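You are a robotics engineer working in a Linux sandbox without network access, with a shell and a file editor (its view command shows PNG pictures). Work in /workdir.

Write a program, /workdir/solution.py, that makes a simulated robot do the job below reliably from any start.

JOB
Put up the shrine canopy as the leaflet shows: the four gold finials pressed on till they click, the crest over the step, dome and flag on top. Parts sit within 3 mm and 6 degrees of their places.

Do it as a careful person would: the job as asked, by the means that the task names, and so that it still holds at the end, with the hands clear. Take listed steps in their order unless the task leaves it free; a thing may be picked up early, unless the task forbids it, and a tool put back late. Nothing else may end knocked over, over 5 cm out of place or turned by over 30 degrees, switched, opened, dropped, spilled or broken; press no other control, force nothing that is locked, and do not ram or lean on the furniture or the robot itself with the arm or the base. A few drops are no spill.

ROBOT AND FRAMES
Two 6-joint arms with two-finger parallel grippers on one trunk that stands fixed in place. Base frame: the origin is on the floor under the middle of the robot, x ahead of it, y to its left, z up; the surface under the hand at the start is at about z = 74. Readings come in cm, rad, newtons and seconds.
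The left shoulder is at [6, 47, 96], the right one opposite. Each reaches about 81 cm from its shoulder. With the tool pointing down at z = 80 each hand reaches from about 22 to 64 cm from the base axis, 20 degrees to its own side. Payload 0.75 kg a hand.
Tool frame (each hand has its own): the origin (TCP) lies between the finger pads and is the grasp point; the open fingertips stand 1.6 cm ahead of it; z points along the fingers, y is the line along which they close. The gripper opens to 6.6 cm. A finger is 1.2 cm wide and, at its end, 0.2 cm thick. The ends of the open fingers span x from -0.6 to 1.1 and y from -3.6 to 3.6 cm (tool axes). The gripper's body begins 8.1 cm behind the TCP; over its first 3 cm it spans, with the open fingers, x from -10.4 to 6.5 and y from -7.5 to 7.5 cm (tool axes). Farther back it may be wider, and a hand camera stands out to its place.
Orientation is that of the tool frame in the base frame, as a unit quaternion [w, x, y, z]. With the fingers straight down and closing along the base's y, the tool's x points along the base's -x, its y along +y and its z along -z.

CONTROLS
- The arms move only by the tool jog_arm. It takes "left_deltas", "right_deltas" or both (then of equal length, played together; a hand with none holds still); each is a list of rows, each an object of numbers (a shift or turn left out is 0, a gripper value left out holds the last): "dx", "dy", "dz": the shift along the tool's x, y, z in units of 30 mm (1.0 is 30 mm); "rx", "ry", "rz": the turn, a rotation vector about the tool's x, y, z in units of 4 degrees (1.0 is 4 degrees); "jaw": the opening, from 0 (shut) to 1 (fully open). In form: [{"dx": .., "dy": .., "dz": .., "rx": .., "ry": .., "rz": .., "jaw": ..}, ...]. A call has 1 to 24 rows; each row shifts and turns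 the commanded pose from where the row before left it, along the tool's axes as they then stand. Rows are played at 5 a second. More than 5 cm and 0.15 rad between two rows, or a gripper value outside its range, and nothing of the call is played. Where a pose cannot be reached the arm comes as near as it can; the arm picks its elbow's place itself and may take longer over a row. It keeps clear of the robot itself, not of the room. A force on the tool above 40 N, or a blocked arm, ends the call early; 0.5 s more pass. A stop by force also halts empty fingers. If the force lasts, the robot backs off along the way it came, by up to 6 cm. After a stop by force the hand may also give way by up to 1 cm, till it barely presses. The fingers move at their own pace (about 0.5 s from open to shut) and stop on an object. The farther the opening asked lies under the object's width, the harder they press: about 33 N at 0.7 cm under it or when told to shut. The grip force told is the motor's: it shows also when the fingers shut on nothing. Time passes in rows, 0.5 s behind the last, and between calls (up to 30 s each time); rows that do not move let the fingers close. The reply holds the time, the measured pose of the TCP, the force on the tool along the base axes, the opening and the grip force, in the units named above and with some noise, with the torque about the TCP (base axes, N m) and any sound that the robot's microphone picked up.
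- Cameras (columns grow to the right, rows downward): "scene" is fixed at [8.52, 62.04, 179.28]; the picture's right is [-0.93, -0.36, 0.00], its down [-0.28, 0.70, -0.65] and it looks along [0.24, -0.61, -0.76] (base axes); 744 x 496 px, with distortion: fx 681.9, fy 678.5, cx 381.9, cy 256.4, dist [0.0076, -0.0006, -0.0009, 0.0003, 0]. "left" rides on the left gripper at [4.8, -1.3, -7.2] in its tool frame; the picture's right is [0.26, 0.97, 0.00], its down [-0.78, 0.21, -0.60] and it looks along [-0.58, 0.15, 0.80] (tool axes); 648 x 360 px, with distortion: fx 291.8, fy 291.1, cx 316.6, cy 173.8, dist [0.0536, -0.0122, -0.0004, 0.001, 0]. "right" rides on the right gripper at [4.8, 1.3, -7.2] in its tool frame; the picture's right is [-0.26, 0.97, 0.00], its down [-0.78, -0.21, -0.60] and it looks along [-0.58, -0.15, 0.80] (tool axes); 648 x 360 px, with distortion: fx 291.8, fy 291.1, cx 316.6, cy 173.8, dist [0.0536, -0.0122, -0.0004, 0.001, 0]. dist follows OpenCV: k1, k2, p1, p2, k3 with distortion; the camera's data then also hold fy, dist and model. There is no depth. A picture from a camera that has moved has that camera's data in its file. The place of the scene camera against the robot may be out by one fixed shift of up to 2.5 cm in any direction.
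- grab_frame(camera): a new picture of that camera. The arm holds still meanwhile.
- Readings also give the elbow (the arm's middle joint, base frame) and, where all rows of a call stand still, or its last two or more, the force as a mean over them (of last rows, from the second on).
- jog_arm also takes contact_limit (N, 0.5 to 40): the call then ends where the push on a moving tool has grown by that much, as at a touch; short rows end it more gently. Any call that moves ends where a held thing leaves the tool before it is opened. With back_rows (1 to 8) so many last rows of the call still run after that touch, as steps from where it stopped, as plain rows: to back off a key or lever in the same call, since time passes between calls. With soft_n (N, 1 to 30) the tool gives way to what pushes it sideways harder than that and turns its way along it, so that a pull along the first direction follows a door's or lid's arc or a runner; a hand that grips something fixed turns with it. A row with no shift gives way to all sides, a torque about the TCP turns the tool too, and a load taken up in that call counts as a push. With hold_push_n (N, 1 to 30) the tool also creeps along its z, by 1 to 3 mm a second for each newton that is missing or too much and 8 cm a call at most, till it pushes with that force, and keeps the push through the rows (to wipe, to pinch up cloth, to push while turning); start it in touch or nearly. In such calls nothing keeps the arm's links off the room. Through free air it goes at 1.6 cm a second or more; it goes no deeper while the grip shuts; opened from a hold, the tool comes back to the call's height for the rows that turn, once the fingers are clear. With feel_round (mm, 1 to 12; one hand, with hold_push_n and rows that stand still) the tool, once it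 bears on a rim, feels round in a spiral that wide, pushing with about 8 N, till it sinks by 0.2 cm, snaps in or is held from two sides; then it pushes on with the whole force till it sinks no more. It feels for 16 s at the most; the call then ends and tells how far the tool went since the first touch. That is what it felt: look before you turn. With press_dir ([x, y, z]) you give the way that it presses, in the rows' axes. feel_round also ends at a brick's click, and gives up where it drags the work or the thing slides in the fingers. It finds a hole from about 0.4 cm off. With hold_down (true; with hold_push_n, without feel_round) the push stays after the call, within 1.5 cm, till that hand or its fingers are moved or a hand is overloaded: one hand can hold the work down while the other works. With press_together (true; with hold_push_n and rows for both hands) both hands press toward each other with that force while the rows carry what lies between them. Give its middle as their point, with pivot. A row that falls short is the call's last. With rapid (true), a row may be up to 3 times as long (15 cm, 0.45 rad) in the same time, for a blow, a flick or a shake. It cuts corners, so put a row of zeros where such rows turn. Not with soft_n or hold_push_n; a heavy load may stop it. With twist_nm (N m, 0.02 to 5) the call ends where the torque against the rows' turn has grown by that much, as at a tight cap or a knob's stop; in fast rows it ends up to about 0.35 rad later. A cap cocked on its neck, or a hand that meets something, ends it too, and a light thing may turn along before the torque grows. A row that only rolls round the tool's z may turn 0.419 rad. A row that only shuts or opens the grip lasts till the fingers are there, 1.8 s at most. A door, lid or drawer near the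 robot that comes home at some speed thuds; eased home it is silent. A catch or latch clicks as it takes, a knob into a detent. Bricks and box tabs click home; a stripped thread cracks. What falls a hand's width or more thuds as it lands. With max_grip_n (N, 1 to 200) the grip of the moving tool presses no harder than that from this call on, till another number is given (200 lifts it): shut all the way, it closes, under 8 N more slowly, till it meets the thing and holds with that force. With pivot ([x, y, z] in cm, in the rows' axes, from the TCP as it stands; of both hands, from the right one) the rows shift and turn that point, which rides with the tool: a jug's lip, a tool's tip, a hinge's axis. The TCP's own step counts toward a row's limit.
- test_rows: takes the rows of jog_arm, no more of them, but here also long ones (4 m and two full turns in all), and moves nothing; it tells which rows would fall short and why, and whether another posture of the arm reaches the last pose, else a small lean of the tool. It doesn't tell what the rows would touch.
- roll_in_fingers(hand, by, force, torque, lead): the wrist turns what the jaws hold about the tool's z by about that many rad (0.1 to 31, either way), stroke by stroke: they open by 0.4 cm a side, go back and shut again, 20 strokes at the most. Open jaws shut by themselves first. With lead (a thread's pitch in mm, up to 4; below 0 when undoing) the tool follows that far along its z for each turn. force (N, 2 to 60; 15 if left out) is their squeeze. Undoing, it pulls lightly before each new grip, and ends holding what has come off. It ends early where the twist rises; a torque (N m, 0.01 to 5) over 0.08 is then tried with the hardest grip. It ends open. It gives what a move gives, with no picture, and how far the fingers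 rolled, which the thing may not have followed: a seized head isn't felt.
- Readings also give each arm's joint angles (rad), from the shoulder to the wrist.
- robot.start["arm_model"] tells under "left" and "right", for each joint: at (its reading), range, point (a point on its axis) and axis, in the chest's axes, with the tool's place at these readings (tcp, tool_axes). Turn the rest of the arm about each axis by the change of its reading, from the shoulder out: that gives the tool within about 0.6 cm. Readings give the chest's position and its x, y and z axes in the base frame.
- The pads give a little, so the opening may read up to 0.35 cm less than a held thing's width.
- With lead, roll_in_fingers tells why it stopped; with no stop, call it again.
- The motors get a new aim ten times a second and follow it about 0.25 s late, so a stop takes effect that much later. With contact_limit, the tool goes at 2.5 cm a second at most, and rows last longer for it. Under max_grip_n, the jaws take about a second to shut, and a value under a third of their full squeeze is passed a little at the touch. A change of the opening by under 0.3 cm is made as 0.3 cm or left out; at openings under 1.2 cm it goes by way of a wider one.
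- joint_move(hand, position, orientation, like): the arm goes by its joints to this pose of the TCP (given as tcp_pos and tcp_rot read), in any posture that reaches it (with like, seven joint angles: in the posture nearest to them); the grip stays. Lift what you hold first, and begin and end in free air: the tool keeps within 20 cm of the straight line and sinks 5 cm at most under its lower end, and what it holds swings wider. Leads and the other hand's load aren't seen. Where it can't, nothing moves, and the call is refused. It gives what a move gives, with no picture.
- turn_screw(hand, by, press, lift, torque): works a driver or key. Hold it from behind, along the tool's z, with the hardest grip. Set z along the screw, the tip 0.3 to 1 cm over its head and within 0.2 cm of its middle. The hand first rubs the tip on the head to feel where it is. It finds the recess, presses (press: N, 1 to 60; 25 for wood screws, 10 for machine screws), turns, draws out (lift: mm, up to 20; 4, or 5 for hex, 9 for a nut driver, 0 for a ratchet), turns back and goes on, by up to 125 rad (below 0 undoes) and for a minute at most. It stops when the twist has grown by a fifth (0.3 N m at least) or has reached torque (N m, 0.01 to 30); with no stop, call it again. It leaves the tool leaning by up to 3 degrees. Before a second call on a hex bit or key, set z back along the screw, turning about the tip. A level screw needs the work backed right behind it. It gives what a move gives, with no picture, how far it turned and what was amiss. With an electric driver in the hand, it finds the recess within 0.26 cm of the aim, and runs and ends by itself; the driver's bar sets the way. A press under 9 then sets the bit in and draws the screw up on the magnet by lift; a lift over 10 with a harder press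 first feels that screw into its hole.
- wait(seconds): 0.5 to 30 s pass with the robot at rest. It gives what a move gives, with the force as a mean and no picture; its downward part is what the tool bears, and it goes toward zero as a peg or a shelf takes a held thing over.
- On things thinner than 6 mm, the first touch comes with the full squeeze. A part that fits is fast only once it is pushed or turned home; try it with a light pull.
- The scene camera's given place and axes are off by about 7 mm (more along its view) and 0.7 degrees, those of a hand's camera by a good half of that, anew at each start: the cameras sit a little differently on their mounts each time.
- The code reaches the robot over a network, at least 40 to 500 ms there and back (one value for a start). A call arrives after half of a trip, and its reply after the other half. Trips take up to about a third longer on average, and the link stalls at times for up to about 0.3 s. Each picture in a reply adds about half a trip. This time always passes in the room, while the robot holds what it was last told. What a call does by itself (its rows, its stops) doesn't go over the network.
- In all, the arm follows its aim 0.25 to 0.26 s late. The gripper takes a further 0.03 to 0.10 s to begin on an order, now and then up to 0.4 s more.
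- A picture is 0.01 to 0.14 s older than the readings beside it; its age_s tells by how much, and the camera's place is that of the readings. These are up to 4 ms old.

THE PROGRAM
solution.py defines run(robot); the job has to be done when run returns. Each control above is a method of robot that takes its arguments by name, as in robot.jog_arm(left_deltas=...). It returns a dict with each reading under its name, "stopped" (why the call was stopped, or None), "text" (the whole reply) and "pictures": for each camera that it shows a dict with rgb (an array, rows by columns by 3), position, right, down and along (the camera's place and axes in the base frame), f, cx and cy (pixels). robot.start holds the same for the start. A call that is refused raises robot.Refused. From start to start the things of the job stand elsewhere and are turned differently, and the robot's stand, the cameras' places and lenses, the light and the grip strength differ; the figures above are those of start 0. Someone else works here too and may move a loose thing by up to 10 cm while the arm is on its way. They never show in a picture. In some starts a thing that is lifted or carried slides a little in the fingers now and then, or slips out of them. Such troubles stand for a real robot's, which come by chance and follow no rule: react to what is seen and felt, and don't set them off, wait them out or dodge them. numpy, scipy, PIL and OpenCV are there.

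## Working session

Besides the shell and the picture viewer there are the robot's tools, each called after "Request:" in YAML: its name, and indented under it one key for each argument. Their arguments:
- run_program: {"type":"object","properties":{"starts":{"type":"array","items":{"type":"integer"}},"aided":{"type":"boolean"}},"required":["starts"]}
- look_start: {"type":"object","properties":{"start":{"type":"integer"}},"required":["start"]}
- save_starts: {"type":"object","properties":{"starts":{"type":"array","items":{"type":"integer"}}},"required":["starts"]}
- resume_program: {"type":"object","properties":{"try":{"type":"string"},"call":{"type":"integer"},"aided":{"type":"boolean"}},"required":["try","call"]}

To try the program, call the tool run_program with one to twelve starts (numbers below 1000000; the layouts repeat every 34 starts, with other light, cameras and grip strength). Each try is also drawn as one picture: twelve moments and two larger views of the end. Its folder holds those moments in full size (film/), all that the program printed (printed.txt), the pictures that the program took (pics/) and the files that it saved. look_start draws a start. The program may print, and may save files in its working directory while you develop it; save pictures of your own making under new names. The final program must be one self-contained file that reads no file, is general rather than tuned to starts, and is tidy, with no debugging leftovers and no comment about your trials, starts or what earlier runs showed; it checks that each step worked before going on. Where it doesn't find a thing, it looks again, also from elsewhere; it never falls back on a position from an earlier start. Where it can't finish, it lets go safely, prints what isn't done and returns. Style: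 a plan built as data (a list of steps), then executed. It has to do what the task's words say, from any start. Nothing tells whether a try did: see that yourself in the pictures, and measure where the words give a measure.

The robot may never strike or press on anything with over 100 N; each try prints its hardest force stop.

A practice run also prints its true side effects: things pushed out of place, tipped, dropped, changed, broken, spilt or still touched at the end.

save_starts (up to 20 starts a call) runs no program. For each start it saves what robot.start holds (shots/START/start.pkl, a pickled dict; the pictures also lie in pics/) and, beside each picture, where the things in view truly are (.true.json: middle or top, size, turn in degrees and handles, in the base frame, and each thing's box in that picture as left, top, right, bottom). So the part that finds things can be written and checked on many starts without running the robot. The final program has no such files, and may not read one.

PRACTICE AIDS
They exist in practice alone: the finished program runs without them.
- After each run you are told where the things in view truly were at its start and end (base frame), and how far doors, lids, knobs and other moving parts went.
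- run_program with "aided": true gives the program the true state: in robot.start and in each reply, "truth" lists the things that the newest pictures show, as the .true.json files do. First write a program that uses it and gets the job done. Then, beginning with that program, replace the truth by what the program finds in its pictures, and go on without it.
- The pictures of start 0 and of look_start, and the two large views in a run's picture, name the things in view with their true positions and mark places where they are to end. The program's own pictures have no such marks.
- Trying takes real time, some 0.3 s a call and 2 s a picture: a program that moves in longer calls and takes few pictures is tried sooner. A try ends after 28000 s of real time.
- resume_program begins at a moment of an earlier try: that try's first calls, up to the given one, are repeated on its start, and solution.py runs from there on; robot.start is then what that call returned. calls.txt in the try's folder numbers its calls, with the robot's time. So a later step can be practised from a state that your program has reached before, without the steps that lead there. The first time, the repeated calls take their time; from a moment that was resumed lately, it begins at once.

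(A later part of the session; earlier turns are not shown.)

```bash
cd /workdir && cat src/30_vision.py src/40_world.py src/45_finding.py
```

```text
# ---------------------------------------------------------------- pictures

def colour_table():
    """For each RGB value (32 levels a channel), how well it fits each colour class."""
    levels = (np.indices((32, 32, 32)).reshape(3, -1).T * 8 + 4).astype(np.float32) / 255
    hue, sat, val = cv2.cvtColor(levels[None], cv2.COLOR_RGB2HSV)[0].T

    def above(value, edge, soft):
        return np.clip((value - edge) / soft + 0.5, 0, 1)

    def hues(low, high, soft=6):
        off = np.abs((hue - (low + high) / 2 + 180) % 360 - 180)
        return above(-off, (low - high) / 2, soft)

    table = np.ones((GLARE + 1, len(hue)), np.float32)
    table[RED] = hues(-22, 13) * above(sat, 0.16, 0.1) * above(val, 0.33, 0.15)
    table[ORANGE] = hues(12, 43) * (0.6 * above(sat, 0.17, 0.1) + 0.4 * above(sat, 0.62, 0.12)) * above(val, 0.4, 0.15)
    table[ORANGE] = np.maximum(table[ORANGE], 0.6 * hues(12, 66) * above(sat, 0.08, 0.06) * above(val, 0.93, 0.06))
    table[YELLOW] = hues(33, 68) * above(sat, 0.3, 0.15) * above(val, 0.25, 0.1)
    table[GOLD] = hues(-5, 68) * above(sat, 0.4, 0.2) * above(val, 0.1, 0.08) * (0.6 + 0.4 * hues(8, 68))
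    table[GREEN] = hues(80, 170, 15) * above(sat, 0.14, 0.1) * above(val, 0.1, 0.06)
    table[BLUE] = hues(200, 255, 15) * above(sat, 0.25, 0.15) * above(val, 0.14, 0.08)
    table[WOOD] = hues(13, 38) * above(sat, 0.2, 0.1) * above(-sat, -0.66, 0.1) * above(val, 0.2, 0.1)
    table[WHITE] = above(-sat, -0.24, 0.12) * above(val, 0.36, 0.1)
    table[DARK] = above(-val, -0.62, 0.2)
    table[ROBOT] = above(-val, -0.33, 0.1) * above(-sat * val, -0.09, 0.05)
    table[GLARE] = above(val, 0.86, 0.1) * above(-sat, -0.45, 0.2)
    return table


COLOUR_TABLE = colour_table()


def colour_code(rgb):
    level = np.minimum(rgb, 255).astype(np.int32) >> 3
    return level[..., 0] << 10 | level[..., 1] << 5 | level[..., 2]


class Lens:
    """Projection of a hand camera, and its given place in the tool frame."""

    def __init__(self, picture, tool):
        self.focal = np.array([picture["f"], picture.get("fy", picture["f"])])
        self.centre = np.array([picture["cx"], picture["cy"]])
        self.dist = np.array(picture.get("dist", np.zeros(5)), float)
        self.size = np.array(picture["rgb"].shape[1::-1])
        self.mount = inv(tool) @ camera_pose(picture)

    def project(self, points):
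        flat = np.clip(points[..., :2] / np.maximum(points[..., 2:], 1e-3), -1.6, 1.6)
        x, y = flat[..., 0], flat[..., 1]
        r2, (k1, k2, p1, p2) = x * x + y * y, self.dist[:4]
        gain = 1 + k1 * r2 + k2 * r2 * r2 + 2 * p1 * y + 2 * p2 * x
        return np.stack([x * gain + p2 * r2, y * gain + p1 * r2], -1) * self.focal + self.centre

    def rays(self, pixels):
        """Directions, scaled to a depth of 1."""
        rays = np.c_[(pixels - self.centre) / self.focal, np.ones(len(pixels))]
        for _ in range(4):
            rays[:, :2] += (pixels - self.project(rays)) / self.focal
        return rays

    def inside(self, pixels, border=4):
        return ((pixels > border) & (pixels < self.size - 1 - border)).all(-1)


def camera_pose(picture):
    left, _, right = np.linalg.svd(np.array([picture["right"], picture["down"], picture["along"]], float).T)
    pose = shift(picture["position"])
    pose[:3, :3] = left @ right
    return pose


class View:
    """A picture, with its colour cast taken out by the grey that it shows."""

    def __init__(self, hand, lens, rgb):
        self.hand, self.lens = hand, lens
        some = rgb[::4, ::4].reshape(-1, 3).astype(np.float32)
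        top, low = some.max(1), some.min(1)
        grey = some[(top - low < 0.24 * top) & (low > 80) & (top < 235)]
        gain = np.ones(3, np.float32)
        if len(grey) > 300:
            gain = np.median(grey.mean(1, keepdims=True) / grey, axis=0)
        image = rgb.astype(np.float32)
        self.image = image * (gain + np.maximum(0, 1 - gain) * np.clip((image - 225) / 30, 0, 1))
        half = cv2.resize(self.image, None, fx=0.5, fy=0.5, interpolation=cv2.INTER_AREA)
        self.colours = COLOUR_TABLE.T[colour_code(half)]
        self.colours[..., WHITE] *= half.max(2) / 255
        self.colours[..., DARK] = 1 - half.max(2) / 255
        self.colours[..., ROBOT] = 0
        self.blurred = cache(lambda blur: cv2.GaussianBlur(self.colours, (0, 0), blur / 2))

    def sample(self, pixels):
        return cv2.remap(self.image, pixels.astype(np.float32), None, cv2.INTER_LINEAR,
                         borderMode=cv2.BORDER_REPLICATE)

    def search(self, pixels, normals, sides, moves, count):
        """Seek the draw of unit normals, each moving the edge points, that suits their colours best."""
        _, sizes, ways = np.linalg.svd(moves.reshape(2 * len(moves), -1), full_matrices=False)
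        sizes, ways = sizes[:8] / np.sqrt(len(moves)) + 1e-6, ways[:8]
        moves, best, reach = moves @ ways.T, np.zeros(len(ways)), sizes[0]
        while True:
            blur = 7.0 if reach > 16 else 3.5 if reach > 5 else 1.8
            draws = best + np.vstack([0 * best, RNG.normal(size=(count, len(best))) * np.minimum(1, reach / sizes)])
            places, score = pixels + np.tensordot(draws, moves, (1, 2)), 0
            for sign in (-1, 1):
                cells = np.clip(places + sign * blur * normals, 0, self.lens.size - 1).astype(np.int32) // 2
                at = (cells[..., 1] * self.colours.shape[1] + cells[..., 0]) * len(COLOUR_TABLE)
                score += sign * (self.blurred(blur).take(at + sides[:, 1]) - self.blurred(blur).take(at + sides[:, 0])).mean(1)
            pick = (score - 0.003 * (draws ** 2).sum(1)).argmax()
            best, reach = draws[pick], reach / 2
            if reach < 1.5:
                return best @ ways, score[pick]

    def find_edges(self, pixels, normals, sides, reach):
        """Offsets along the normals to edges between the expected colours; NaN if none."""
        steps = np.arange(-2 * int(reach.max() + 4), 2 * int(reach.max() + 4) + 1) / 2
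        line = pixels[:, None] + steps[:, None] * normals[:, None]
        along = normals[:, None, ::-1] * (0.8, -0.8)
        profile = (self.sample(line - along) + self.sample(line) + self.sample(line + along)) / 3
        codes, offsets = colour_code(profile), steps[4:-4]
        contrast = norm(profile[:, 6:-2] - profile[:, 2:-6], axis=2)
        fit = np.ones(contrast.shape, np.float32)
        for colour, here, there in ((sides[:, :1], codes[:, :-8], codes[:, 8:]),
                                    (sides[:, 1:], codes[:, 8:], codes[:, :-8])):
            fit *= np.maximum(COLOUR_TABLE[np.where(colour == ROBOT, ANY, colour), here],
                              0.35 * COLOUR_TABLE[GLARE, here] * (colour != DARK))
            fit *= 1 - np.isin(colour, (RED, YELLOW, GREEN, BLUE)) * 0.8 * COLOUR_TABLE[colour, there]
            fit *= 1 - np.isin(colour, (ANY, WHITE)) * COLOUR_TABLE[ROBOT, here]
        nearness = np.exp(-0.5 * (offsets / reach[:, None]) ** 2) * (np.abs(offsets) <= reach[:, None])
        best, rows = (contrast * fit * nearness).argmax(1), np.arange(len(pixels))
        window = profile[rows[:, None], best[:, None] + np.arange(9)]
        step = window[:, -1] - window[:, 0]
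        share = ((window - window[:, :1]) * step[:, None]).sum(2) / ((step * step).sum(1, keepdims=True) + 1e-6)
        fine = 1.75 - 0.5 * share[:, 1:-1].sum(1)
        good = (contrast[rows, best] > 10) & (fit[rows, best] > 0.15) & (np.abs(fine) < 1.0)
        return np.where(good, offsets[best] + fine, np.nan)


class Scene:
    """Placed shapes, pooled for ray casts from the origin or, as hulls, for distance tests."""

    def __init__(self, placed, hulls=False):
        planes, balls = [], []
        for shape, pose in placed:
            own = shape.hulls if hulls else shape.planes
            normals = own[..., :3] @ pose[:3, :3].T
            planes.append(np.dstack([normals, own[..., 3] + normals @ pose[:3, 3]]))
            balls.append(np.c_[apply(pose, shape.balls[:, :3]), shape.balls[:, 3]])
        self.planes, self.balls = np.vstack(planes).astype(np.float32), np.vstack(balls).astype(np.float32)
        self.colours = np.concatenate([shape.colours for shape, _ in placed])
        self.solid = np.concatenate([shape.solid for shape, _ in placed])
        self.owners = np.concatenate([np.full(len(shape.colours), k) for k, (shape, _) in enumerate(placed)])

    def cast(self, rays):
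        """For each ray: its multiple at the first hit, the colour there and whose it is."""
        rays = rays.astype(np.float32)
        gap = (self.balls[:, :3] ** 2).sum(1) - self.balls[:, 3] ** 2
        ray, piece = np.nonzero(unit(rays) @ self.balls[:, :3].T >= np.where(gap > 0, np.sqrt(np.abs(gap)), -1e3))
        planes = self.planes[piece]
        slope = np.einsum("pfk,pk->pf", planes[..., :3], rays[ray]) + 1e-12
        cross = planes[..., 3] / slope
        enter, leave = np.where(slope < 0, cross, -np.inf).max(1), np.where(slope > 0, cross, np.inf).min(1)
        hits = np.nonzero((enter < leave) & (enter > 0))[0]
        hits = hits[np.argsort(-enter[hits])]
        depth, colour, owner = np.full(len(rays), np.inf), np.zeros(len(rays), int), np.full(len(rays), -1)
        depth[ray[hits]], colour[ray[hits]] = enter[hits], self.colours[piece[hits]]
        owner[ray[hits]] = self.owners[piece[hits]]
        return depth, colour, owner

    def room(self, balls, limit=3.0):
        """Least distance from each set of balls (..., n, 4) to the shapes, up to a limit."""
        flat = balls.reshape(-1, 4).astype(np.float32)
        out = np.full(len(flat), limit, np.float32)
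        low, high = flat[:, :3].min(0), flat[:, :3].max(0)
        apart = norm(self.balls[:, :3] - np.clip(self.balls[:, :3], low, high), axis=1)
        for owner in np.unique(self.owners[self.solid & (apart < self.balls[:, 3] + flat[:, 3].max() + limit)]):
            mine = np.nonzero(self.solid & (self.owners == owner))[0]
            middle = self.balls[mine, :3].mean(0)
            extent = (norm(self.balls[mine, :3] - middle, axis=1) + self.balls[mine, 3]).max()
            near = np.nonzero(norm(flat[:, :3] - middle, axis=1) < extent + flat[:, 3] + limit)[0]
            some = flat[near]
            for k in mine:
                close = np.nonzero(((some[:, :3] - self.balls[k, :3]) ** 2).sum(1)
                                   < (some[:, 3] + self.balls[k, 3] + limit) ** 2)[0]
                beyond = self.planes[k, :, :3] @ some[close, :3].T - self.planes[k, :, 3:]
                out[near[close]] = np.minimum(out[near[close]], beyond.max(0, initial=-np.inf) - some[close, 3])
        return out.reshape(balls.shape[:-1]).min(-1)


@dataclass
class Edges:
    """Edge points that a picture should show, in the frames of their things."""
    owners: np.ndarray
    points: np.ndarray
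    tangents: np.ndarray
    sides: np.ndarray

    def drawn(self, lens, placed):
        """Their pixels, their normals there, and how a twist of its thing moves each."""
        poses = np.array([pose for _, pose in placed])[self.owners]
        rot = poses[:, :3, :3]
        points = np.einsum("nij,nj->ni", rot, self.points) + poses[:, :3, 3]
        normals = edge_normals(lens, points, np.einsum("nij,nj->ni", rot, self.tangents))
        pixels = lens.project(points)
        slope = np.stack([lens.project(points + 0.01 * rot[:, :, k]) - pixels for k in range(3)], 2) / 0.01
        return pixels, normals, np.dstack([slope, np.cross(self.points[:, None], slope)])


def edge_normals(lens, points, tangents):
    along = unit(lens.project(points + 0.01 * tangents) - lens.project(points))
    return along[:, ::-1] * (1, -1)


def visible_edges(lens, placed, tracked):
    """Edges of the first `tracked` shapes, which are placed in the camera's frame."""
    found = []
    for k, (shape, pose) in enumerate(placed[:tracked]):
        planes = shape.planes.reshape(-1, 4)
        front = (planes[:, :3] @ inv(pose)[:3, 3] > planes[:, 3])[shape.faces]
        keep = np.where(shape.smooth, front[:, 0] != front[:, 1], front.any(1))
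        points, tangents = shape.points[keep], shape.tangents[keep]
        found.append(np.c_[np.full(len(points), k), points, tangents, apply(pose, points), tangents @ pose[:3, :3].T])
    found = np.vstack(found)
    found = found[(found[:, 9] > 2) & lens.inside(lens.project(found[:, 7:10]))]
    scene = Scene(placed)
    found = found[(1 - scene.cast(found[:, 7:10])[0]) * found[:, 9] < 0.06]
    cells = (lens.project(found[:, 7:10]) // 3).astype(int) @ (1, 1000)
    found = found[np.unique(cells, return_index=True)[1]]
    normals = edge_normals(lens, found[:, 7:10], found[:, 10:13]) / lens.focal
    rays = (found[:, 7:10] / found[:, 9:10])[:, None] + np.c_[normals, np.zeros(len(found))][:, None] * np.array(
        [-2.4, -0.6, 0.6, 2.4])[:, None]
    depth, colour, owner = (a.reshape(-1, 4) for a in scene.cast(rays.reshape(-1, 3)))
    own = owner == found[:, :1]
    keep = (colour[:, 0] == colour[:, 1]) & (colour[:, 2] == colour[:, 3]) & (own[:, 0] == own[:, 1]) & (own[:, 2] == own[:, 3])
    keep &= (colour[:, 1] != colour[:, 2]) & (own & (colour != ANY)).any(1)
    keep &= ~(~own & (depth < found[:, 9:10] - 1.0)).any(1)
    return Edges(found[keep, 0].astype(int), found[keep, 1:4], found[keep, 4:7], colour[keep, 1:3])


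# ---------------------------------------------------------------- the model of the table

def spread(xy, z, lean, yaw):
    """Standard deviations of a pose; the two angles are in degrees."""
    return np.array([xy, xy, z, lean * DEG, lean * DEG, yaw * DEG])


JOINT_SPREAD = np.array([1.0, 1.0, 1.2, 2.0, 2.5, 2.5]) * DEG
MOUNT_SPREAD = spread(0.35, 0.35, 0.35, 0.35)
WOBBLE_SPREAD = spread(0.07, 0.07, 0.12, 0.12)
MODEL_SPREAD = spread(0.012, 0.015, 0.1, 0.1)
SEATED = spread(0.04, 0.03, 0.5, 0.6)
PUSHED = spread(1.5, 0.01, 0.01, 6)
SLID = np.array([0.5, 0.05, 0.6, 2 * DEG, 9 * DEG, 2 * DEG])
NOWHERE = shift(0, 0, -1000)


@dataclass(eq=False)
class Thing:
    """A body in the model. Its pose is relative to its parent: a thing, a hand or None.

    A part that is known to sit in its place in the shrine has that place as its seat.
    A finial that has snapped home is fast.
    """
    name: str
    pose: np.ndarray
    parent: object
    index: int
    seat: np.ndarray = None
    last_seen: np.ndarray = None
    fast: bool = False

    @property
    def shape(self):
        return SHAPES[self.name]

    @property
    def state(self):
        return slice(self.index, self.index + 6)

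    @property
    def root(self):
        return self.parent.root if isinstance(self.parent, Thing) else self

    @property
    def lost(self):
        return self.root.pose[2, 3] < -500


class World:
    """Kalman filter over the arms' errors and the poses of all things.

    An arm's errors are its joint offsets, its camera's mount, and a small wobble of the
    tool that holds only near the posture in which it was measured.
    """

    def __init__(self, start):
< truncated lines 299-366 >
...thing for thing in self.things if thing.name == name)

    def trays_x(self):
        return np.mean([self.named(name).pose[0, 3] for name in BOARDS[:2]])

    def blind(self):
        return any(self.named(name).lost for name in BOARDS)

    def family(self, frame):
        """A thing, or what a hand holds, with all that stands on it."""
        members = [frame] if isinstance(frame, Thing) else []
        return members + [m for thing in self.things if thing.parent == frame for m in self.family(thing)]

    def robot_shapes(self, hand):
        return arm_shapes(links(hand, self.joints[hand] + self.errors[hand][0]) + [self.tool(hand)], self.gap[hand])

    def placed(self, things):
        return [(thing.shape, self.pose(thing)) for thing in things if not thing.lost]

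    # -- changes

    def add(self, name, pose, parent):
        thing = Thing(name, pose, parent, len(self.cov))
        self.cov = np.pad(self.cov, (0, 6))
        self.things.append(thing)
        self.put(thing, pose, parent, SEATED)
        return thing

    def lose(self, thing):
        thing.last_seen = self.pose(thing)[:2, 3]
        self.put(thing, NOWHERE, None, SEATED)

    def put(self, thing, pose, parent, sigma):
        """Give the thing a new pose, and forget the old one."""
        thing.pose, thing.parent, thing.seat = pose, parent, None
        self.cov[thing.state] = self.cov[:, thing.state] = 0
        self.loosen(thing, sigma)

    def loosen(self, thing, sigma):
        """The thing may have moved by so much in its parent's axes; in a hand, about the TCP."""
        matrix = adjoint(inv(thing.pose) @ shift(thing.pose[:3, 3] * (thing.parent not in HANDS)))
        self.cov[thing.state, thing.state] += matrix @ np.diag(sigma ** 2) @ matrix.T

    def settle_wobble(self):
        for k, hand in enumerate(HANDS):
            kept, part = self.wobble_kept(hand), slice(18 * k + 12, 18 * k + 18)
            self.errors[hand][2] *= kept
            self.cov[part] *= kept
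            self.cov[:, part] *= kept
            self.cov[part, part] += np.diag((1.01 - kept ** 2) * WOBBLE_SPREAD ** 2)
            self.measured_at[hand] = self.joints[hand]

    def snapshot(self):
        return {h: e.copy() for h, e in self.errors.items()}, {t: t.pose for t in self.things}, self.cov.copy()

    def restore(self, snapshot, change=None):
        errors, poses, cov = snapshot
        self.cov = cov.copy()
        change = np.zeros(len(cov)) if change is None else change
        for k, hand in enumerate(HANDS):
            self.errors[hand] = errors[hand] + change[18 * k:18 * k + 18].reshape(3, 6)
        for thing, pose in poses.items():
            thing.pose = pose @ from_twist(change[thing.state])

    # -- measuring

    def in_camera(self, hand, things):
        """The things, and after them the robot, as shapes in the camera's frame."""
        back = inv(self.camera(hand))
        placed = self.placed(things) + self.robot_shapes(hand)[:2] + self.robot_shapes(OTHER[hand])
        return [(shape, back @ pose) for shape, pose in placed]

    def in_sight(self, hand):
        """The things that a camera may see, and how each moves against it with the state."""
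        camera, at = self.camera(hand), 18 * HANDS.index(hand)
        middles = [apply(inv(camera) @ self.pose(t), [t.shape.middle])[0] for t in self.things]
        things = [t for t, m in zip(self.things, middles)
                  if not t.lost and (m[2] * np.array([1.2, 0.7]) + 1.6 * t.shape.radius > np.abs(m[:2])).all()]
        eye = self.motion(hand)
        eye[:, at + 6:at + 12] = adjoint(camera)
        return things, [adjoint(inv(self.pose(t))) @ (self.motion(t) - eye) for t in things]

    def update(self, view):
        """Fit the model to a fresh picture. What has moved on the table or in a hand is sought nearby."""
        self.settle_wobble()
        prior = self.snapshot()
        seen = self.fit_most(view)
        for thing in self.things:
            matched, expected = self.tally(seen, thing)
            if not isinstance(thing.parent, Thing) and expected >= 12 and matched < 0.65 * expected:
                fitted = self.snapshot()
                self.restore(prior)
                self.loosen(thing, SLID if thing.parent else PUSHED)
                loose, again = self.snapshot(), self.fit_most(view)
                better, of = self.tally(again, thing)
                if better > max(matched + 0.2 * expected, 0.6 * of, 14):
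                    prior, seen = loose, again
                else:
                    self.restore(fitted)
        return seen

    def tally(self, seen, thing):
        return np.sum([seen.get(member, (0, 0)) for member in self.family(thing)], 0)

    def fit_most(self, view):
        """Fit, leaving out what doesn't match; returns (edge points matched, expected) for each thing."""
        prior, left_out = self.snapshot(), {}
        for _ in range(3):
            self.restore(prior)
            seen = self.fit(view, prior, left_out)
            wrong = {t: n for t, n in seen.items() if n[1] >= 8 and n[0] < 0.3 * n[1]}
            if not wrong:
                break
            left_out.update(wrong)
        return {**seen, **left_out}

    def align(self, view, things, maps, left_out):
        """A first change of the state, by colours alone, where edges may be far from their places."""
        placed = self.in_camera(view.hand, things)
        edges = visible_edges(view.lens, placed, len(things))
        pixels, normals, moves = edges.drawn(view.lens, placed)
        values, vectors = np.linalg.eigh(self.cov)
        root = vectors * np.sqrt(np.abs(values))
        moves = moves @ (np.array(maps) @ root)[edges.owners]
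        counted = np.array([thing not in left_out for thing in things])[edges.owners]
        unsure = np.nonzero(counted & (norm(moves, axis=(1, 2)) > 3))[0]
        if len(unsure) < 10:
            return np.zeros(len(root))
        some = unsure[::1 + len(unsure) // 250]
        return root @ view.search(pixels[some], normals[some], edges.sides[some], moves[some], 700)[0]

    def fit(self, view, prior, left_out):
        """Iterated Kalman update from the edges in a picture."""
        lens, cov = view.lens, prior[2]
        things, maps = self.in_sight(view.hand)
        if not things:
            return {}
        change, seen, drawn, limit = self.align(view, things, maps, left_out), {}, None, 9.0
        self.restore(prior, change)
        while True:
            placed = self.in_camera(view.hand, things)
            where = lens.project(apply(np.array([pose for _, pose in placed]), [(0, 0, 0), (0, 0, 5), (4, 0, 0)]))
            if drawn is None or np.abs(where - drawn)[:len(things)].max() > 2.5:
                edges, drawn = visible_edges(lens, placed, len(things)), where
            if not len(edges.owners):
                return seen
            pixels, normals, moves = edges.drawn(lens, placed)
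            rows = np.einsum("ni,nij->nj", normals, moves)
            doubts = np.array([m @ cov @ m.T for m in maps])[edges.owners]
            reach = np.minimum(2 + 2.5 * np.sqrt(np.abs(np.einsum("ni,nij,nj->n", rows, doubts, rows))), limit)
            offsets = view.find_edges(pixels, normals, edges.sides, reach)
            found, offsets = np.isfinite(offsets), np.nan_to_num(offsets)
            groups = [(k, np.nonzero(edges.owners == k)[0]) for k, t in enumerate(things) if t not in left_out]
            misses, before = offsets.copy(), change
            for scale in (2.0, 4.0, 5.0):
                weights = found / (np.maximum(0.5, reach / scale) ** 2 + misses ** 2)
                info, pull = np.zeros_like(cov), np.zeros(len(cov))
                for k, mine in groups:
                    own = rows[mine].T * weights[mine] @ rows[mine]
                    soften = maps[k].T @ inv(np.eye(6) + own * MODEL_SPREAD ** 2)
                    info += soften @ own @ maps[k]
                    pull += soften @ (rows[mine].T @ (weights * offsets)[mine] + own @ maps[k] @ before)
                after = np.linalg.solve(np.eye(len(cov)) + cov @ info, cov)
                change = after @ pull
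                steps = np.array([m @ (change - before) for m in maps])
                misses = offsets - (rows * steps[edges.owners]).sum(1)
            self.restore(prior, change)
            self.cov = (after + after.T) / 2
            seen = {things[k]: (int((found & (np.abs(misses) < 1.2))[mine].sum()), len(mine)) for k, mine in groups}
            if limit <= 2.5:
                return seen
            limit = max(2.5, 0.62 * reach.max())

    def foresee(self, hand, joints, thing, other, point):
        """The doubt that would be left after a picture from another posture."""
        kept, now, measured_at = self.snapshot(), self.joints[hand], dict(self.measured_at)
        self.joints[hand] = joints - self.errors[hand][0]
        self.settle_wobble()
        things, maps = self.in_sight(hand)
        if thing in things:
            placed, info = self.in_camera(hand, things), np.zeros_like(self.cov)
            edges = visible_edges(self.lens[hand], placed, len(things))
            rows = np.einsum("ni,nij->nj", *edges.drawn(self.lens[hand], placed)[1:])
            for k, matrix in enumerate(maps):
                own = rows[edges.owners == k].T @ rows[edges.owners == k]
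                info += matrix.T @ inv(np.eye(6) + own * MODEL_SPREAD ** 2) @ own @ matrix
            self.cov = np.linalg.solve(np.eye(len(info)) + self.cov @ info, self.cov)
        doubt = self.doubt(thing, other, point)
        self.joints[hand], self.measured_at = now, measured_at
        self.restore(kept)
        return doubt


# ---------------------------------------------------------------- finding things

# The colour by which a thing is first spotted, and the tilts (degrees) at which it can rest.
KEY_COLOUR = {"parts tray": WOOD, "roof tray": WOOD, "plinth": RED, "roof": RED, "screen": BLUE, "railing": WHITE,
              "crest": YELLOW, "pillar": GREEN, "finial": YELLOW, "dome": YELLOW, "flag": ORANGE}
TILTS = {"screen": (90, -90), "railing": (90, 0), "crest": (90, -90, 0), "pillar": (90, 0), "finial": (90, 0),
         "dome": (0, 123), "flag": (96, -96, 0)}


def resting_poses(name):
    """Ways to rest on a surface, with the key colour over the origin; and the height of that colour."""
    shape = SHAPES[name]
    for tilt in TILTS.get(name, (0,)):
        pose = turn(0, tilt * DEG)
        middle = apply(pose, shape.balls[shape.colours == KEY_COLOUR[name], :3])
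        middle = middle[middle[:, 2] > middle[:, 2].mean() - 0.5].mean(0)
        lowest = apply(pose, shape.corners)[:, 2].min()
        step = 360 if name in TURNED and tilt == 0 else 20
        yield turn(2, np.arange(0, 360, step) * DEG) @ shift(-middle[0], -middle[1], -lowest) @ pose, middle[2] - lowest


def seeds(world, view, thing, height):
    """Places on the table or a board with much of the thing's key colour that nothing else explains."""
    key, camera = KEY_COLOUR[thing.name], world.camera(view.hand)
    fit = np.maximum(view.colours[..., key], view.colours[..., YELLOW] * (key == ORANGE))
    cells = np.argwhere(fit > 0.5)
    cells = cells[RNG.permutation(len(cells))[:6000]]
    rays = view.lens.rays(2.0 * cells[:, ::-1] + 0.5)
    things = [t for t in world.things if not t.lost]
    depth, colour, owner = Scene(world.in_camera(view.hand, things)).cast(rays)
    rays = rays @ camera[:3, :3].T
    on_board = np.isin(owner, [k for k, t in enumerate(things) if t.name in BOARDS + ("roof",)])
    unexplained = (view.colours[cells[:, 0], cells[:, 1], colour] < 0.5) | (colour == WOOD) & (fit[tuple(cells.T)] > 0.9) & (key != WOOD)
    free = (owner < 0) | on_board & unexplained
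    floor = np.where(on_board, camera[2, 3] + np.where(on_board, depth, 0) * rays[:, 2], TABLE)
    depth = (floor + height - camera[2, 3]) / np.minimum(rays[:, 2], -1e-3)
    points = np.c_[camera[:2, 3] + depth[:, None] * rays[:, :2], floor]
    low, high = (15, 80) if world.blind() else world.trays_x() + np.array([-25, 25])
    points = points[free & (depth < 75) & (points[:, 0] > low) & (points[:, 0] < high) & (np.abs(points[:, 1]) < 90)][:700]
    apart = norm(points[:, None] - points, axis=2) / (0.8 * thing.shape.radius)
    left = np.ones(len(points), bool)
    for _ in range(4):
        if left.sum() < 5:
            return
        near = left & (apart[(np.exp(-apart ** 2) @ left * left).argmax()] < 1)
        left &= ~near
        yield np.r_[points[near, :2].mean(0), np.median(points[near, 2])]


def worth_of(matched, expected):
    return matched - 1.2 * (expected - matched)


def try_poses(world, view, thing, poses, sigma, to_beat):
    """Fit a thing from each of some poses, and keep the best fit that beats a worth; tell whether one did."""
    before, best, family = world.snapshot(), None, world.family(thing)
    for pose in poses:
        world.put(thing, pose, thing.parent, sigma)
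        seen = world.fit(view, world.snapshot(), [t for t in world.things if t not in family])
        worth = worth_of(*world.tally(seen, thing))
        if worth > to_beat:
            best, to_beat = world.snapshot(), worth
        world.restore(before)
    world.restore(best or before)
    return best is not None


def locate(world, view, thing, to_beat=12):
    """Try to find a lost thing, with all that stands on it, in a picture that is already fitted."""
    back = inv(world.camera(view.hand))
    members = [(t.shape, inv(thing.pose) @ world.pose(t)) for t in world.family(thing)]
    others = world.in_camera(view.hand, world.things)
    board, guesses = thing.name in BOARDS, []
    sigma = spread(0.25 * thing.shape.radius, 0.02 if board else 0.4, 0.05 if board else 5, 8)
    for poses, height in resting_poses(thing.name):
        for seed in seeds(world, view, thing, height):
            here = []
            for pose in shift(seed) @ poses:
                placed = [(shape, back @ pose @ own) for shape, own in members]
                edges = visible_edges(view.lens, placed + others, len(placed))
                if len(edges.owners) >= 20:
                    pixels, normals, moves = edges.drawn(view.lens, placed)
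                    about = adjoint(inv(pose) @ shift(seed + (0, 0, height))) * sigma
                    moves = moves @ np.array([adjoint(inv(own)) @ about for _, own in members])[edges.owners]
                    some = slice(None, None, 1 + len(pixels) // 120)
                    draw, score = view.search(pixels[some], normals[some], edges.sides[some], moves[some], 120)
                    here.append((score * len(pixels) ** 0.5, pose @ from_twist(about @ draw)))
            guesses += sorted(here, key=lambda guess: -guess[0])[:4 if board else 2]
    poses = [pose for _, pose in sorted(guesses, key=lambda guess: -guess[0])[:4 if board else 20]]
    return try_poses(world, view, thing, poses, sigma + spread(1.0 * board, 0, 0, 0), max(to_beat, 50 * board))
```

```bash
cd /workdir && sed -n 52,126p src/40_world.py; cat src/50_room.py
```

```text
    An arm's errors are its joint offsets, its camera's mount, and a small wobble of the
    tool that holds only near the posture in which it was measured.
    """

    def __init__(self, start):
        self.joints, self.gap = {}, {}
        self.read(start)
        self.lens = {h: Lens(start["pictures"][h], forward(h, self.joints[h])) for h in HANDS}
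        self.errors = {h: np.zeros((3, 6)) for h in HANDS}
        self.measured_at = dict(self.joints)
        self.cov = np.diag(np.tile(np.r_[JOINT_SPREAD, MOUNT_SPREAD, WOBBLE_SPREAD], 2) ** 2)
        self.things = []
        for name, parts in KIT.items():
            holder = self.add(name, NOWHERE, None)
            for part, x, y in parts:
                self.add(part, shift(x, y, TRAY_TOP), holder)

    def read(self, reply):
        """Take over a reply's readings; the tool's pose is read finer than the joints."""
        for hand in HANDS:
            joints = np.delete(reply[f"{hand}_joint angles"], 2)
            tool = shift(reply[f"{hand}_tcp_pos"])
            tool[:3, :3] = Rotation.from_quat(np.roll(reply[f"{hand}_tcp_rot"], -1)).as_matrix()
            self.joints[hand] = self.refine(hand, joints, tool)
            self.gap[hand] = reply[f"{hand}_finger_gap"]

    @staticmethod
    def refine(hand, joints, tool):
        weight = 1 / spread(0.012, 0.012, 0.04, 0.04)
        matrix = np.vstack([jacobian(hand, joints) * weight[:, None], np.eye(6) / 0.0006])
        miss = to_twist(inv(forward(hand, joints)) @ tool) * weight
        return joints + np.linalg.lstsq(matrix, np.r_[miss, np.zeros(6)], rcond=None)[0]

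    # -- poses

    def wobble_kept(self, hand):
        return np.exp(-norm(self.joints[hand] - self.measured_at[hand]) / 0.5)

    def tool(self, hand):
        offsets, _, wobble = self.errors[hand]
        return forward(hand, self.joints[hand] + offsets) @ from_twist(wobble * self.wobble_kept(hand))

    def mount(self, hand):
        return self.lens[hand].mount @ from_twist(self.errors[hand][1])

    def camera(self, hand):
        return self.tool(hand) @ self.mount(hand)

    def pose(self, frame):
        if isinstance(frame, Thing):
            return self.pose(frame.parent) @ frame.pose
        return np.eye(4) if frame is None else self.tool(frame)

    def motion(self, frame):
        """Twist of a thing or tool, in the base frame, for each number of the state."""
        if isinstance(frame, Thing):
            matrix = self.motion(frame.parent)
            matrix[:, frame.state] = adjoint(self.pose(frame))
            return matrix
        matrix = np.zeros((6, len(self.cov)))
        if frame is not None:
            at, outer = 18 * HANDS.index(frame), adjoint(self.tool(frame))
            matrix[:, at:at + 6] = outer @ jacobian(frame, self.joints[frame] + self.errors[frame][0])
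            matrix[:, at + 12:at + 18] = outer
        return matrix

    def doubt(self, thing, other, point=(0, 0, 0)):
        """Standard deviations, in the thing's axes, of one of its points against another frame."""
        matrix = adjoint(inv(self.pose(thing) @ shift(point))) @ (self.motion(thing) - self.motion(other))
        return np.sqrt(np.diag(matrix @ self.cov @ matrix.T))

    def named(self, name):
        return next(thing for thing in self.things if thing.name == name)

# ---------------------------------------------------------------- free room and paths

def fill(piece, radius, across, deep, layers):
    """Balls along the faces of a four-sided piece, in layers given as shares of its height."""
    balls = []
    for share in layers:
        low, _, high, _ = piece.lower + share * (piece.upper - piece.lower)
        size = min(radius, 0.55 * (high - low)[:2].min() + 0.05)
        inset = np.minimum(0.85 * size, (high - low) / 2)
        balls += [[*(low + inset + (high - low - 2 * inset) * (x, y, 0)), size]
                  for x, y in product(np.linspace(0, 1, across), np.linspace(0, 1, deep))]
    return np.array(balls)


FINGER_BALLS = np.vstack([fill(FINGER[0], 1.4, 3, 1, (0.03, 0.14, 0.27, 0.44, 0.65, 0.9)), fill(FINGER[1], 1.4, 3, 1, (0.45,))])
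PALM_BALLS = np.vstack([fill(piece, *grid) for piece, grid in zip(PALM.pieces, (
    (0.7, 4, 7, (0.24, 0.76)), (1.5, 3, 2, (0.25, 0.75)), (2.5, 2, 2, (0.1, 0.35, 0.6, 0.85)), (1.4, 2, 2, (0.5,))))])
ARM_BALLS = np.array([(0, 0, -z, 3.4) for z in range(2, 32, 5)], float)


def carried(balls, pose):
    centres = apply(pose, balls[:, :3])
    return np.concatenate([centres, np.broadcast_to(balls[:, 3:], centres.shape[:-1] + (1,))], -1)


def hand_balls(gaps):
    """Balls that fill the palm, and the fingers at one or more openings."""
    finger = np.vstack([FINGER_BALLS + (0, gap / 2, 0, 0) for gap in np.atleast_1d(gaps)])
    return np.vstack([finger, finger * (1, -1, 1, 1), PALM_BALLS])


def shape_balls(shape):
    cells = np.round(shape.points / max(1.0, shape.radius / 6)).astype(int)
    points = shape.points[np.unique(cells, axis=0, return_index=True)[1]]
    return np.c_[points, np.full(len(points), 0.3)]


def spare_turn(joints):
    return np.minimum(joints - JOINT_LOW, JOINT_HIGH - joints).min(-1)


def solve(hand, tools, near=None):
    """Joint angles for tool poses, and how awkward they are (infinite if out of reach)."""
    options, costs = [], []
    for flip in (False, True):
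        joints, reach = inverse(hand, tools, flip)
        spare = spare_turn(joints)
        cost = (0.25 * joints[..., 3] ** 2 + 6 * np.maximum(0, 0.5 - np.abs(joints[..., 4])) + 0.05 * joints[..., 5] ** 2
                + 0.05 * np.maximum(0, 7 - reach) ** 2 + 5 * np.maximum(0, 0.25 - spare))
        if near is not None:
            cost = np.abs(joints - near).sum(-1)
        options.append(joints)
        costs.append(np.where((reach > (0.9 if near is None else 0.2)) & (spare > (0.07 if near is None else 0)), cost, np.inf))
    return np.where((costs[0] <= costs[1])[..., None], *options), np.minimum(*costs)


def strain(hand, tools):
    """The risk that tool poses turn out to be beyond the arm's reach or a joint's range."""
    return 2.5 * np.maximum(0, 2.5 - inverse(hand, tools)[1]) + 40 * np.maximum(0, 0.17 - spare_turn(solve(hand, tools)[0]))


class Room:
    """The free room for one arm, with what it holds, among the table and some shapes."""

    def __init__(self, hand, placed, gaps, load=()):
        self.hand, self.scene = hand, Scene(placed, hulls=True)
        self.balls = np.vstack([hand_balls(gaps)] + [carried(shape_balls(shape), pose) for shape, pose in load])

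    def at(self, joints, limit=2.5):
        frames = links(self.hand, joints)
        balls = np.concatenate([carried(self.balls, frames[-1]), carried(ARM_BALLS, frames[3])], -2)
        return np.minimum(self.scene.room(balls, limit), (balls[..., 2] - balls[..., 3]).min(-1) - TABLE + 0.25)

    def passes(self, start, goal, margin, ends):
        """Whether the joint-linear move keeps a margin; it may be less close to tight ends."""
        count = int(np.abs(goal - start) @ (45, 45, 35, 15, 22, 10) / 1.6) + 2
        joints = start + np.linspace(0, 1, count)[:, None] * (goal - start)
        need = np.full(count, margin)
        for end, room in ends:
            need = np.minimum(need, room - 0.15 + 0.15 * np.abs(joints - end) @ (15, 15, 12, 5, 7, 3))
        return all((self.at(joints[part]) >= need[part]).all() for part in (slice(2, None, 5), slice(None)) if len(joints[part]))

    def path(self, start, goal):
        """Postures, up to the goal, between which joint-linear moves are free."""
        ends = list(zip((start, goal), self.at(np.array([start, goal]))))
        lifts = shift([(0, 0, 5), (0, 0, 10), (0, 0, 16)])
        nearby = []
        for end in (start, goal):
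            tool = forward(self.hand, end)
            inward = shift(unit(SHOULDER[self.hand] - tool[:3, 3]) * (7, 7, 0))
            tools = np.concatenate([lifts @ tool, lifts @ inward @ tool, lifts @ tool @ shift(0, 0, -7)])
            joints, apart = solve(self.hand, tools, end)
            nearby.append(joints[apart < 2.5])
        share = RNG.uniform(0, 1, (40, 1))
        middle = start + share * (goal - start) + RNG.normal((0, -0.4, -0.1, 0, 0, 0), (0.3, 0.3, 0.3, 0.3, 0.4, 0.5), (40, 6))
        vias = np.clip(np.vstack(nearby + [middle]), JOINT_LOW + 0.05, JOINT_HIGH - 0.05)
        nodes = np.vstack([start, goal, vias[self.at(vias) > 1.2]])
        for margin in (1.8, 0.8):
            lengths = np.abs(nodes[:, None] - nodes) @ (3, 3, 2, 1, 1, 0.5) + 0.5
            free = set()
            for _ in range(150):
                distance, before = dijkstra(np.where(np.isfinite(lengths), lengths, 0), indices=1, return_predecessors=True)
                if np.isinf(distance[0]):
                    break
                route = [0]
                while route[-1] != 1:
                    route.append(before[route[-1]])
                for a, b in zip(route, route[1:]):
                    if (a, b) not in free and not self.passes(nodes[a], nodes[b], margin, ends):
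                        lengths[a, b] = lengths[b, a] = np.inf
                        break
                    free.add((a, b))
                else:
                    return nodes[route[1:]]
        raise NoWay(f"no free way for the {self.hand} arm")
```

```bash
cd /workdir && cat src/60_rig.py src/65_scout.py
```

```text
# ---------------------------------------------------------------- moving the arms

DOWN = np.diag([-1.0, 1.0, -1.0, 1.0])
HOME = {hand: inverse(hand, shift(SHOULDER[hand] + (20, 0, 12)) @ DOWN)[0] for hand in HANDS}
BASES = [(Shape(box(-16, 9, -11, 11, -24, -13, ROBOT, "blank") + box(-6, 6, -6, 6, -13, 6, ROBOT, "blank")),
          shift(SHOULDER[hand])) for hand in HANDS] + [(Shape(box(0, 16.5, -47, 47, TABLE, 89.5, ROBOT, "blank")), np.eye(4))]
MASSES = ((1, 0.55 * UPPER_ARM, 0.8), (2, (0, 0, 12), 0.35), (3, (0, 0, -5), 0.45), (5, (0, 0, 8), 0.8))
COMPLIANCE = np.array([3.6, 3.8, 2.2, 10, 7, 20]) / 1000  # rad per N m
FULL_GAP = 6.6


def friction_band(hand, joints):
    """Middle and half width of the band, beyond its aim, in which each joint comes to rest."""
    frames, torque = links(hand, joints), np.zeros(6)
    for link, centre, mass in MASSES:
        point = apply(frames[link], [centre])[0]
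        for k in range(link + 1):
            torque[k] += np.cross(point - frames[k][:3, 3], (0, 0, -0.0981 * mass)) @ frames[k][:3, JOINT_AXES[k]]
    torque *= MIRROR[hand]
    middle = np.array([0, 2.5, 0, 0, 0, 0]) + torque * (0, 2.9, 1.5, 10, 9, 0)
    half = np.array([2.1, 8.6, 6.0, 2.5, 3.5, 2.0]) + np.abs(torque) * (0, 1.5, 0, 0, 0, 0)
    return middle / 1000, half / 1000


def wind_up(hand, joints, push):
    """How far the aim has to lie beyond each joint for the tool to push straight down with a force."""
    force = -push * forward(hand, joints)[2, :3]
    return COMPLIANCE * (force @ jacobian(hand, joints)[:3]) / 100


def rows_between(start, goal):
    """Rows for jog_arm, none of them longer than one of its units."""
    units = np.repeat([3.0, 4 * DEG], 3)
    count = int(norm(to_twist(inv(start) @ goal) / units)) + 1
    poses = [between(start, goal, k / count) for k in range(count + 1)]
    return [dict(zip(("dx", "dy", "dz", "rx", "ry", "rz"), (to_twist(inv(a) @ b) / units).tolist()))
            for a, b in zip(poses, poses[1:])]


class Rig:
    """The robot's controls, in terms of true poses in the model."""

    def __init__(self, robot):
        self.robot, self.world = robot, World(robot.start)
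        self.aim, self.reply = dict(self.world.joints), robot.start
        self.backdrop, self.snaps = shift(52, 0, TABLE), 0
        self.view, self.sights, self.vouched = None, [], None

    def call(self, control, **arguments):
        try:
            reply = getattr(self.robot, control)(**arguments)
        except self.robot.Refused as refusal:
            raise NoWay(f"{control} was refused: {refusal}") from None
        self.world.read(reply)
        self.reply = reply
        self.snaps += "snap" in str(reply.get("heard"))
        if reply["stopped"] or "out of reach" in reply["text"]:
            self.aim = dict(self.world.joints)
            raise Trouble(reply["stopped"] or "an arm fell short of its aim")

    def posture(self, hand):
        return self.world.joints[hand] + self.world.errors[hand][0]

    def held(self, hand):
        return next((thing for thing in self.world.things if thing.parent == hand), None)

    def obstacles(self, without):
        """All that is in the way but the arms and some things."""
        world = self.world
        return (world.placed([t for t in world.things if t not in without]) + BASES + [(BACKDROP, self.backdrop)]
                + [(UNKNOWN, np.eye(4))] * world.blind())

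    def room(self, hand, more=()):
        world, back = self.world, inv(self.world.tool(hand))
        load = [(shape, back @ pose) for shape, pose in world.placed(world.family(hand))]
        placed = self.obstacles(world.family(hand)) + world.robot_shapes(OTHER[hand]) + list(more)
        return Room(hand, placed, world.gap[hand], load)

    def aims(self, hand, postures):
        """Aims that lead through true postures, each after one that takes up the joints' slack."""
        aims, before, aim = [], self.world.joints[hand], self.aim[hand]
        for joints in np.asarray(postures) - self.world.errors[hand][0]:
            middle, half = friction_band(hand, joints)
            way = np.clip((joints - before) / 0.004, -1, 1)
            lead = way * half - middle + (1 - np.abs(way)) * np.clip(aim - before + middle, -half, half)
            aims.append((before + lead, joints + lead))
            before, aim = joints, joints + lead
        return aims

    def swing(self, hand, aim):
        """Move by the joints. A move that is refused is made in halves, and at last by jogging."""
        tool = forward(hand, aim)
        try:
            self.call("joint_move", hand=hand, position=tool[:3, 3].tolist(), like=np.insert(aim, 2, 0).tolist(),
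                      orientation=np.roll(Rotation.from_matrix(tool[:3, :3]).as_quat(), 1).tolist())
            self.aim[hand] = aim
        except NoWay:
            if np.abs(aim - self.aim[hand]).max() < 0.2:
                self.play(hand, [aim])
            else:
                self.swing(hand, (self.aim[hand] + aim) / 2)
                self.swing(hand, aim)

    def travel(self, hand, goal):
        """Go to a posture on a free path."""
        for posture in self.room(hand).path(self.posture(hand), goal):
            start = self.posture(hand)
            tools = forward(hand, np.array([start, (start + posture) / 2, posture]))[:, :3, 3]
            bulge = tools[1] - (tools[0] + tools[2]) / 2
            parts = 1 + int(max(norm(bulge) / 9, -bulge[2] / 2.5))
            for part in range(1, parts + 1):
                self.swing(hand, self.aims(hand, [start + (posture - start) * part / parts])[0][1])
        self.rest()

    def park(self, hand):
        if np.abs(self.posture(hand) - HOME[hand]).max() > 0.15:
            self.travel(hand, HOME[hand])

    def rest(self):
        self.call("wait", seconds=0.5)

    def play(self, hand, aims, pause=1):
        """Jog through aims, and let the arm come to rest."""
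        tools = forward(hand, np.array([self.aim[hand], *aims]))
        rows = [row for a, b in zip(tools, tools[1:]) for row in rows_between(a, b)] + [{}] * pause
        for first in range(0, len(rows), 24):
            self.call("jog_arm", **{f"{hand}_deltas": rows[first:first + 24]})
        self.aim[hand] = aims[-1]

    def relax(self, hand):
        """Take all push off the tool, and leave it where it is."""
        joints = self.world.joints[hand]
        self.play(hand, [joints - friction_band(hand, joints)[0]])

    def glide(self, hand, goal, step=1.0, pivot=(0, 0, 0), push=0):
        """Take the tool straight to a pose nearby, and push down there; a turn is about a point in its frame."""
        now, lever = self.world.tool(hand), shift(pivot)
        twist = to_twist(inv(now @ lever) @ goal @ lever)
        count = int(max(norm(twist[:3]), norm(twist[3:]) * 20) / step) + 1
        model = inv(now) @ forward(hand, self.posture(hand))
        postures = [self.posture(hand)]
        for share in np.arange(1, count + 1) / count:
            joints, apart = solve(hand, now @ lever @ from_twist(share * twist) @ inv(lever) @ model, postures[-1])
            if apart > 1.2:
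                raise Trouble(f"the {hand} arm cannot follow a straight line there")
            postures.append(joints)
        pairs = self.aims(hand, postures[1:])
        ramp = [pairs[-1][1] + wind_up(hand, postures[-1], force) for force in np.linspace(0, push, 1 + (push + 2) // 3)[1:]]
        self.play(hand, [pairs[0][0]] + [aim for _, aim in pairs] + ramp, 4 if push else 1)

    def push_on(self, hand):
        return self.reply[f"{hand}_contact_force"][2]

    def press(self, hand, goal, pushes):
        """Push down at a pose, harder each time, until a snap is heard; tell whether one was."""
        before = self.snaps
        with suppress(Trouble):
            for push in pushes:
                self.glide(hand, goal, push=push)
                log('      press', push, tail(self.reply), to_twist(inv(goal) @ self.world.tool(hand)) * (1, 1, 1, 57, 57, 57), self.reply[f"{hand}_contact_force"], self.world.gap[hand], true_near(goal))
                if self.snaps > before or self.push_on(hand) > 29 or self.world.tool(hand)[2, 3] < goal[2, 3] - 0.6:
                    break
        self.relax(hand)
        return self.snaps > before

    def nudge(self, hand, step):
        """Shift the aim without turning it, which disturbs the arm least."""
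        count = int(norm(step) / 0.4) + 1
        tools = shift(np.outer(np.arange(1, count + 1) / count, step)) @ forward(hand, self.aim[hand])
        aims, apart = solve(hand, tools, self.aim[hand])
        if apart.max() > 1.2:
            raise Trouble(f"the {hand} arm cannot reach on")
        self.play(hand, aims)

    def jaws(self, hand, gap):
        """Open or shut the fingers; after a stop on the way they are told again."""
        rows = {f"{hand}_deltas": [{"jaw": float(np.clip(gap / FULL_GAP, 0, 1))}, {}]}
        try:
            self.call("jog_arm", **rows)
        except Trouble:
            self.call("jog_arm", **rows)

    def look(self, *hands):
        """Take pictures and fit the model to them."""
        world, self.sights = self.world, []
        for hand in hands:
            picture = self.robot.grab_frame(camera=hand)["pictures"][hand]
            tool = camera_pose(picture) @ inv(world.lens[hand].mount)
            world.joints[hand] = world.refine(hand, world.joints[hand], tool)
            self.view = View(hand, world.lens[hand], picture["rgb"])
            self.sights.append(world.update(self.view))

    def shows(self, thing):
        """Whether the last look bears out the thing's pose; None if it doesn't tell."""
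        matched, expected = np.sum([self.world.tally(seen, thing) for seen in self.sights], 0)
        if expected < 14 or 0.3 <= matched / expected <= 0.45:
            return None
        return bool(matched > 0.45 * expected)

    def insist(self, *things):
        """Raise if the last look speaks against a thing, unless other views have just vouched for it."""
        for thing in things:
            if thing is not self.vouched and self.shows(thing) is False:
                raise Astray(thing)


# ---------------------------------------------------------------- looking round

class Scout(Rig):
    """Brings the cameras to where they are needed, and finds what is lost."""

    def __init__(self, robot):
        super().__init__(robot)
        self.visited, self.surveyed = {hand: [self.posture(hand)] for hand in HANDS}, False

    def viewpoints(self, hand, target, distances, steepness=-1.0, work=()):
        """Postures that show a point from different sides, and how awkward each is.

        They leave room for the other arm to bring its tool to the poses in work.
        """
        mount = self.world.mount(hand)
        turns = np.array([turn(2, way * DEG) @ turn(1, -tilt * DEG) @ DOWN @ turn(2, roll * DEG) for way, tilt, roll
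                          in product(range(0, 360, 20), range(0, 106, 15), (-90, -45, 0, 45, 90, 160, 200))])
        tools = np.concatenate([shift(target) @ turns @ shift(-apply(mount, [(0, -0.15 * d, d)])[0]) for d in distances])
        sight = (tools @ mount)[:, :3, 3] - target
        joints, cost = solve(hand, tools)
        cost += 0.15 * np.abs(joints - self.posture(hand)).sum(1) + np.where(unit(sight)[:, 2] > steepness, 0, np.inf)
        order = np.argsort(cost)[:min(400, np.isfinite(cost).sum())]
        if len(order):
            other = [shape for joints in solve(OTHER[hand], np.reshape(work, (-1, 4, 4)))[0]
                     for shape in arm_shapes(links(OTHER[hand], joints), FULL_GAP)]
            order = order[self.room(hand, other).at(joints[order]) > 2.4]
        cells = np.c_[heading(sight) // 0.7, unit(sight)[:, 2] // 0.3, norm(sight, axis=1) // 7][order]
        best = order[np.sort(np.unique(cells, axis=0, return_index=True)[1])]
        return joints[best], cost[best]

    def go_to_best(self, hand, postures, costs):
        for k in np.argsort(costs)[:3]:
            with suppress(NoWay):
                if norm(postures[k] - self.posture(hand)) > 0.01:
                    self.travel(hand, postures[k])
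                return

    def watch(self, hand, thing, other, point=(0, 0, 0), stay=0.0, work=()):
        """Bring a camera to where it tells most about a point of a thing against another frame."""
        world = self.world
        target = apply(world.pose(thing), [(np.array(point) + thing.shape.middle) / 2])[0]
        postures, costs = self.viewpoints(hand, target, (16, 23, 32, 45), work=work)
        postures, costs = np.vstack([self.posture(hand), postures[:24]]), np.r_[stay, costs[:24] + 1]
        kept = world.snapshot()
        world.loosen(thing, spread(0.2, 0.2, 2, 2))
        weights = (1, 1, 0.5, 3, 3, 0 if thing.name in TURNED else 4)
        doubts = [norm(world.foresee(hand, joints, thing, other, point) * weights) for joints in postures]
        world.restore(kept)
        self.go_to_best(hand, postures, np.log(doubts) + 0.06 * costs)

    def scan(self, hand, target, distance):
        """Look down on a point from a posture unlike the former ones, and seek there what is lost."""
        world = self.world
        self.park(OTHER[hand])
        postures, costs = self.viewpoints(hand, np.r_[target, TABLE], (distance, 1.25 * distance), 0.6)
        novelty = norm(postures[:, None] - self.visited[hand], axis=2).min(1)
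        self.go_to_best(hand, postures, 0.5 * costs - np.minimum(novelty, 1.2))
        self.visited[hand].append(self.posture(hand))
        self.look(hand)
        for thing in world.things:
            if thing.parent is None and thing.lost and (thing.name in BOARDS or not world.blind()):
                locate(world, self.view, thing)

    def nearest_hand(self, point):
        free = [hand for hand in HANDS if not self.held(hand)]
        return min(free, key=lambda hand: norm(SHOULDER[hand][:2] - point[:2]))

    def relocate(self, thing):
        """Take another pose for a loose thing, or turn the upright flag, if that suits the last picture clearly better."""
        world = self.world
        before, worth = world.snapshot(), worth_of(*world.tally(self.sights[-1], thing))
        if thing.parent is None and thing.name not in BOARDS:
            world.put(thing, NOWHERE, None, SEATED)
            if locate(world, self.view, thing, max(20, 1.2 * worth + 12)):
                log('   relocated', thing.name, worth, world.pose(thing)[:3, 3], lean_of(thing.pose) * 57)
                return True
            world.restore(before)
        elif thing.name == "flag" and thing.parent not in HANDS:
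            turns = thing.pose @ turn(2, np.arange(15, 360, 15) * DEG)
            return try_poses(world, self.view, thing, turns, spread(0.05, 0.05, 1, 6), max(15, 1.1 * worth + 8))
        return False

    def confirm(self, thing):
        """Look at a thing from other sides; tell whether it is where the model has it."""
        hand, votes = self.nearest_hand(self.world.pose(thing)[:, 3]), []
        self.park(OTHER[hand])
        while len(votes) < 4 and votes.count(True) < 2 and votes.count(False) < 2:
            self.watch(hand, thing, hand, stay=np.inf)
            self.look(hand)
            if self.relocate(thing):
                votes = [None] * len(votes)
            votes.append(self.shows(thing))
        log('   confirm', thing.name, votes)
        return votes.count(True) >= max(1, votes.count(False))

    def find(self, thing):
        """Make sure of a thing; if need be search the table for it, first where it was last."""
        world, misses = self.world, 0
        while thing.lost or not self.confirm(thing):
            if not thing.lost:
                near = thing.last_seen
                world.lose(thing)
                thing.last_seen = near if misses else thing.last_seen
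            middle = 46 if world.blind() else world.trays_x()
            targets = [np.array([middle + x, y]) for x in (-12, 10) for y in (-20, -45, 5, -65, 30)]
            if thing.last_seen is not None:
                targets = [thing.last_seen] * 3 + sorted(targets, key=lambda target: norm(target - thing.last_seen))
            if misses >= 2 * len(targets):
                raise Trouble(f"the {thing.name} is nowhere to be seen")
            target, misses = targets[misses % len(targets)], misses + 1
            self.scan(self.nearest_hand(target), target, 30)

    def survey(self):
        """Find all things; the views from many postures also tell the errors of the arms."""
        world = self.world
        if self.surveyed:
            return
        for hand in HANDS:
            self.park(hand)
        for hand, y in (("left", 25), ("left", 0), ("right", -20), ("right", -45)):
            self.scan(hand, (46, y), 42)
        for name in BOARDS:
            if world.named(name).lost:
                self.find(world.named(name))
        self.backdrop = shift(world.trays_x() + 17, 0, TABLE)
        for hand, tray in zip(HANDS[::-1], BOARDS[1::-1]):
            for name in (tray, "plinth") * 3:
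                self.scan(hand, world.named(name).pose[:2, 3] - RNG.uniform((0, -5), (12, 5)), 28)
                if self.shows(world.named(name)) is False:
                    self.find(world.named(name))
        for name in ("flag", "dome"):
            self.find(world.named(name))
            self.backdrop[0, 3] = max(self.backdrop[0, 3], world.named(name).pose[0, 3] + 8)
        self.surveyed = True
```

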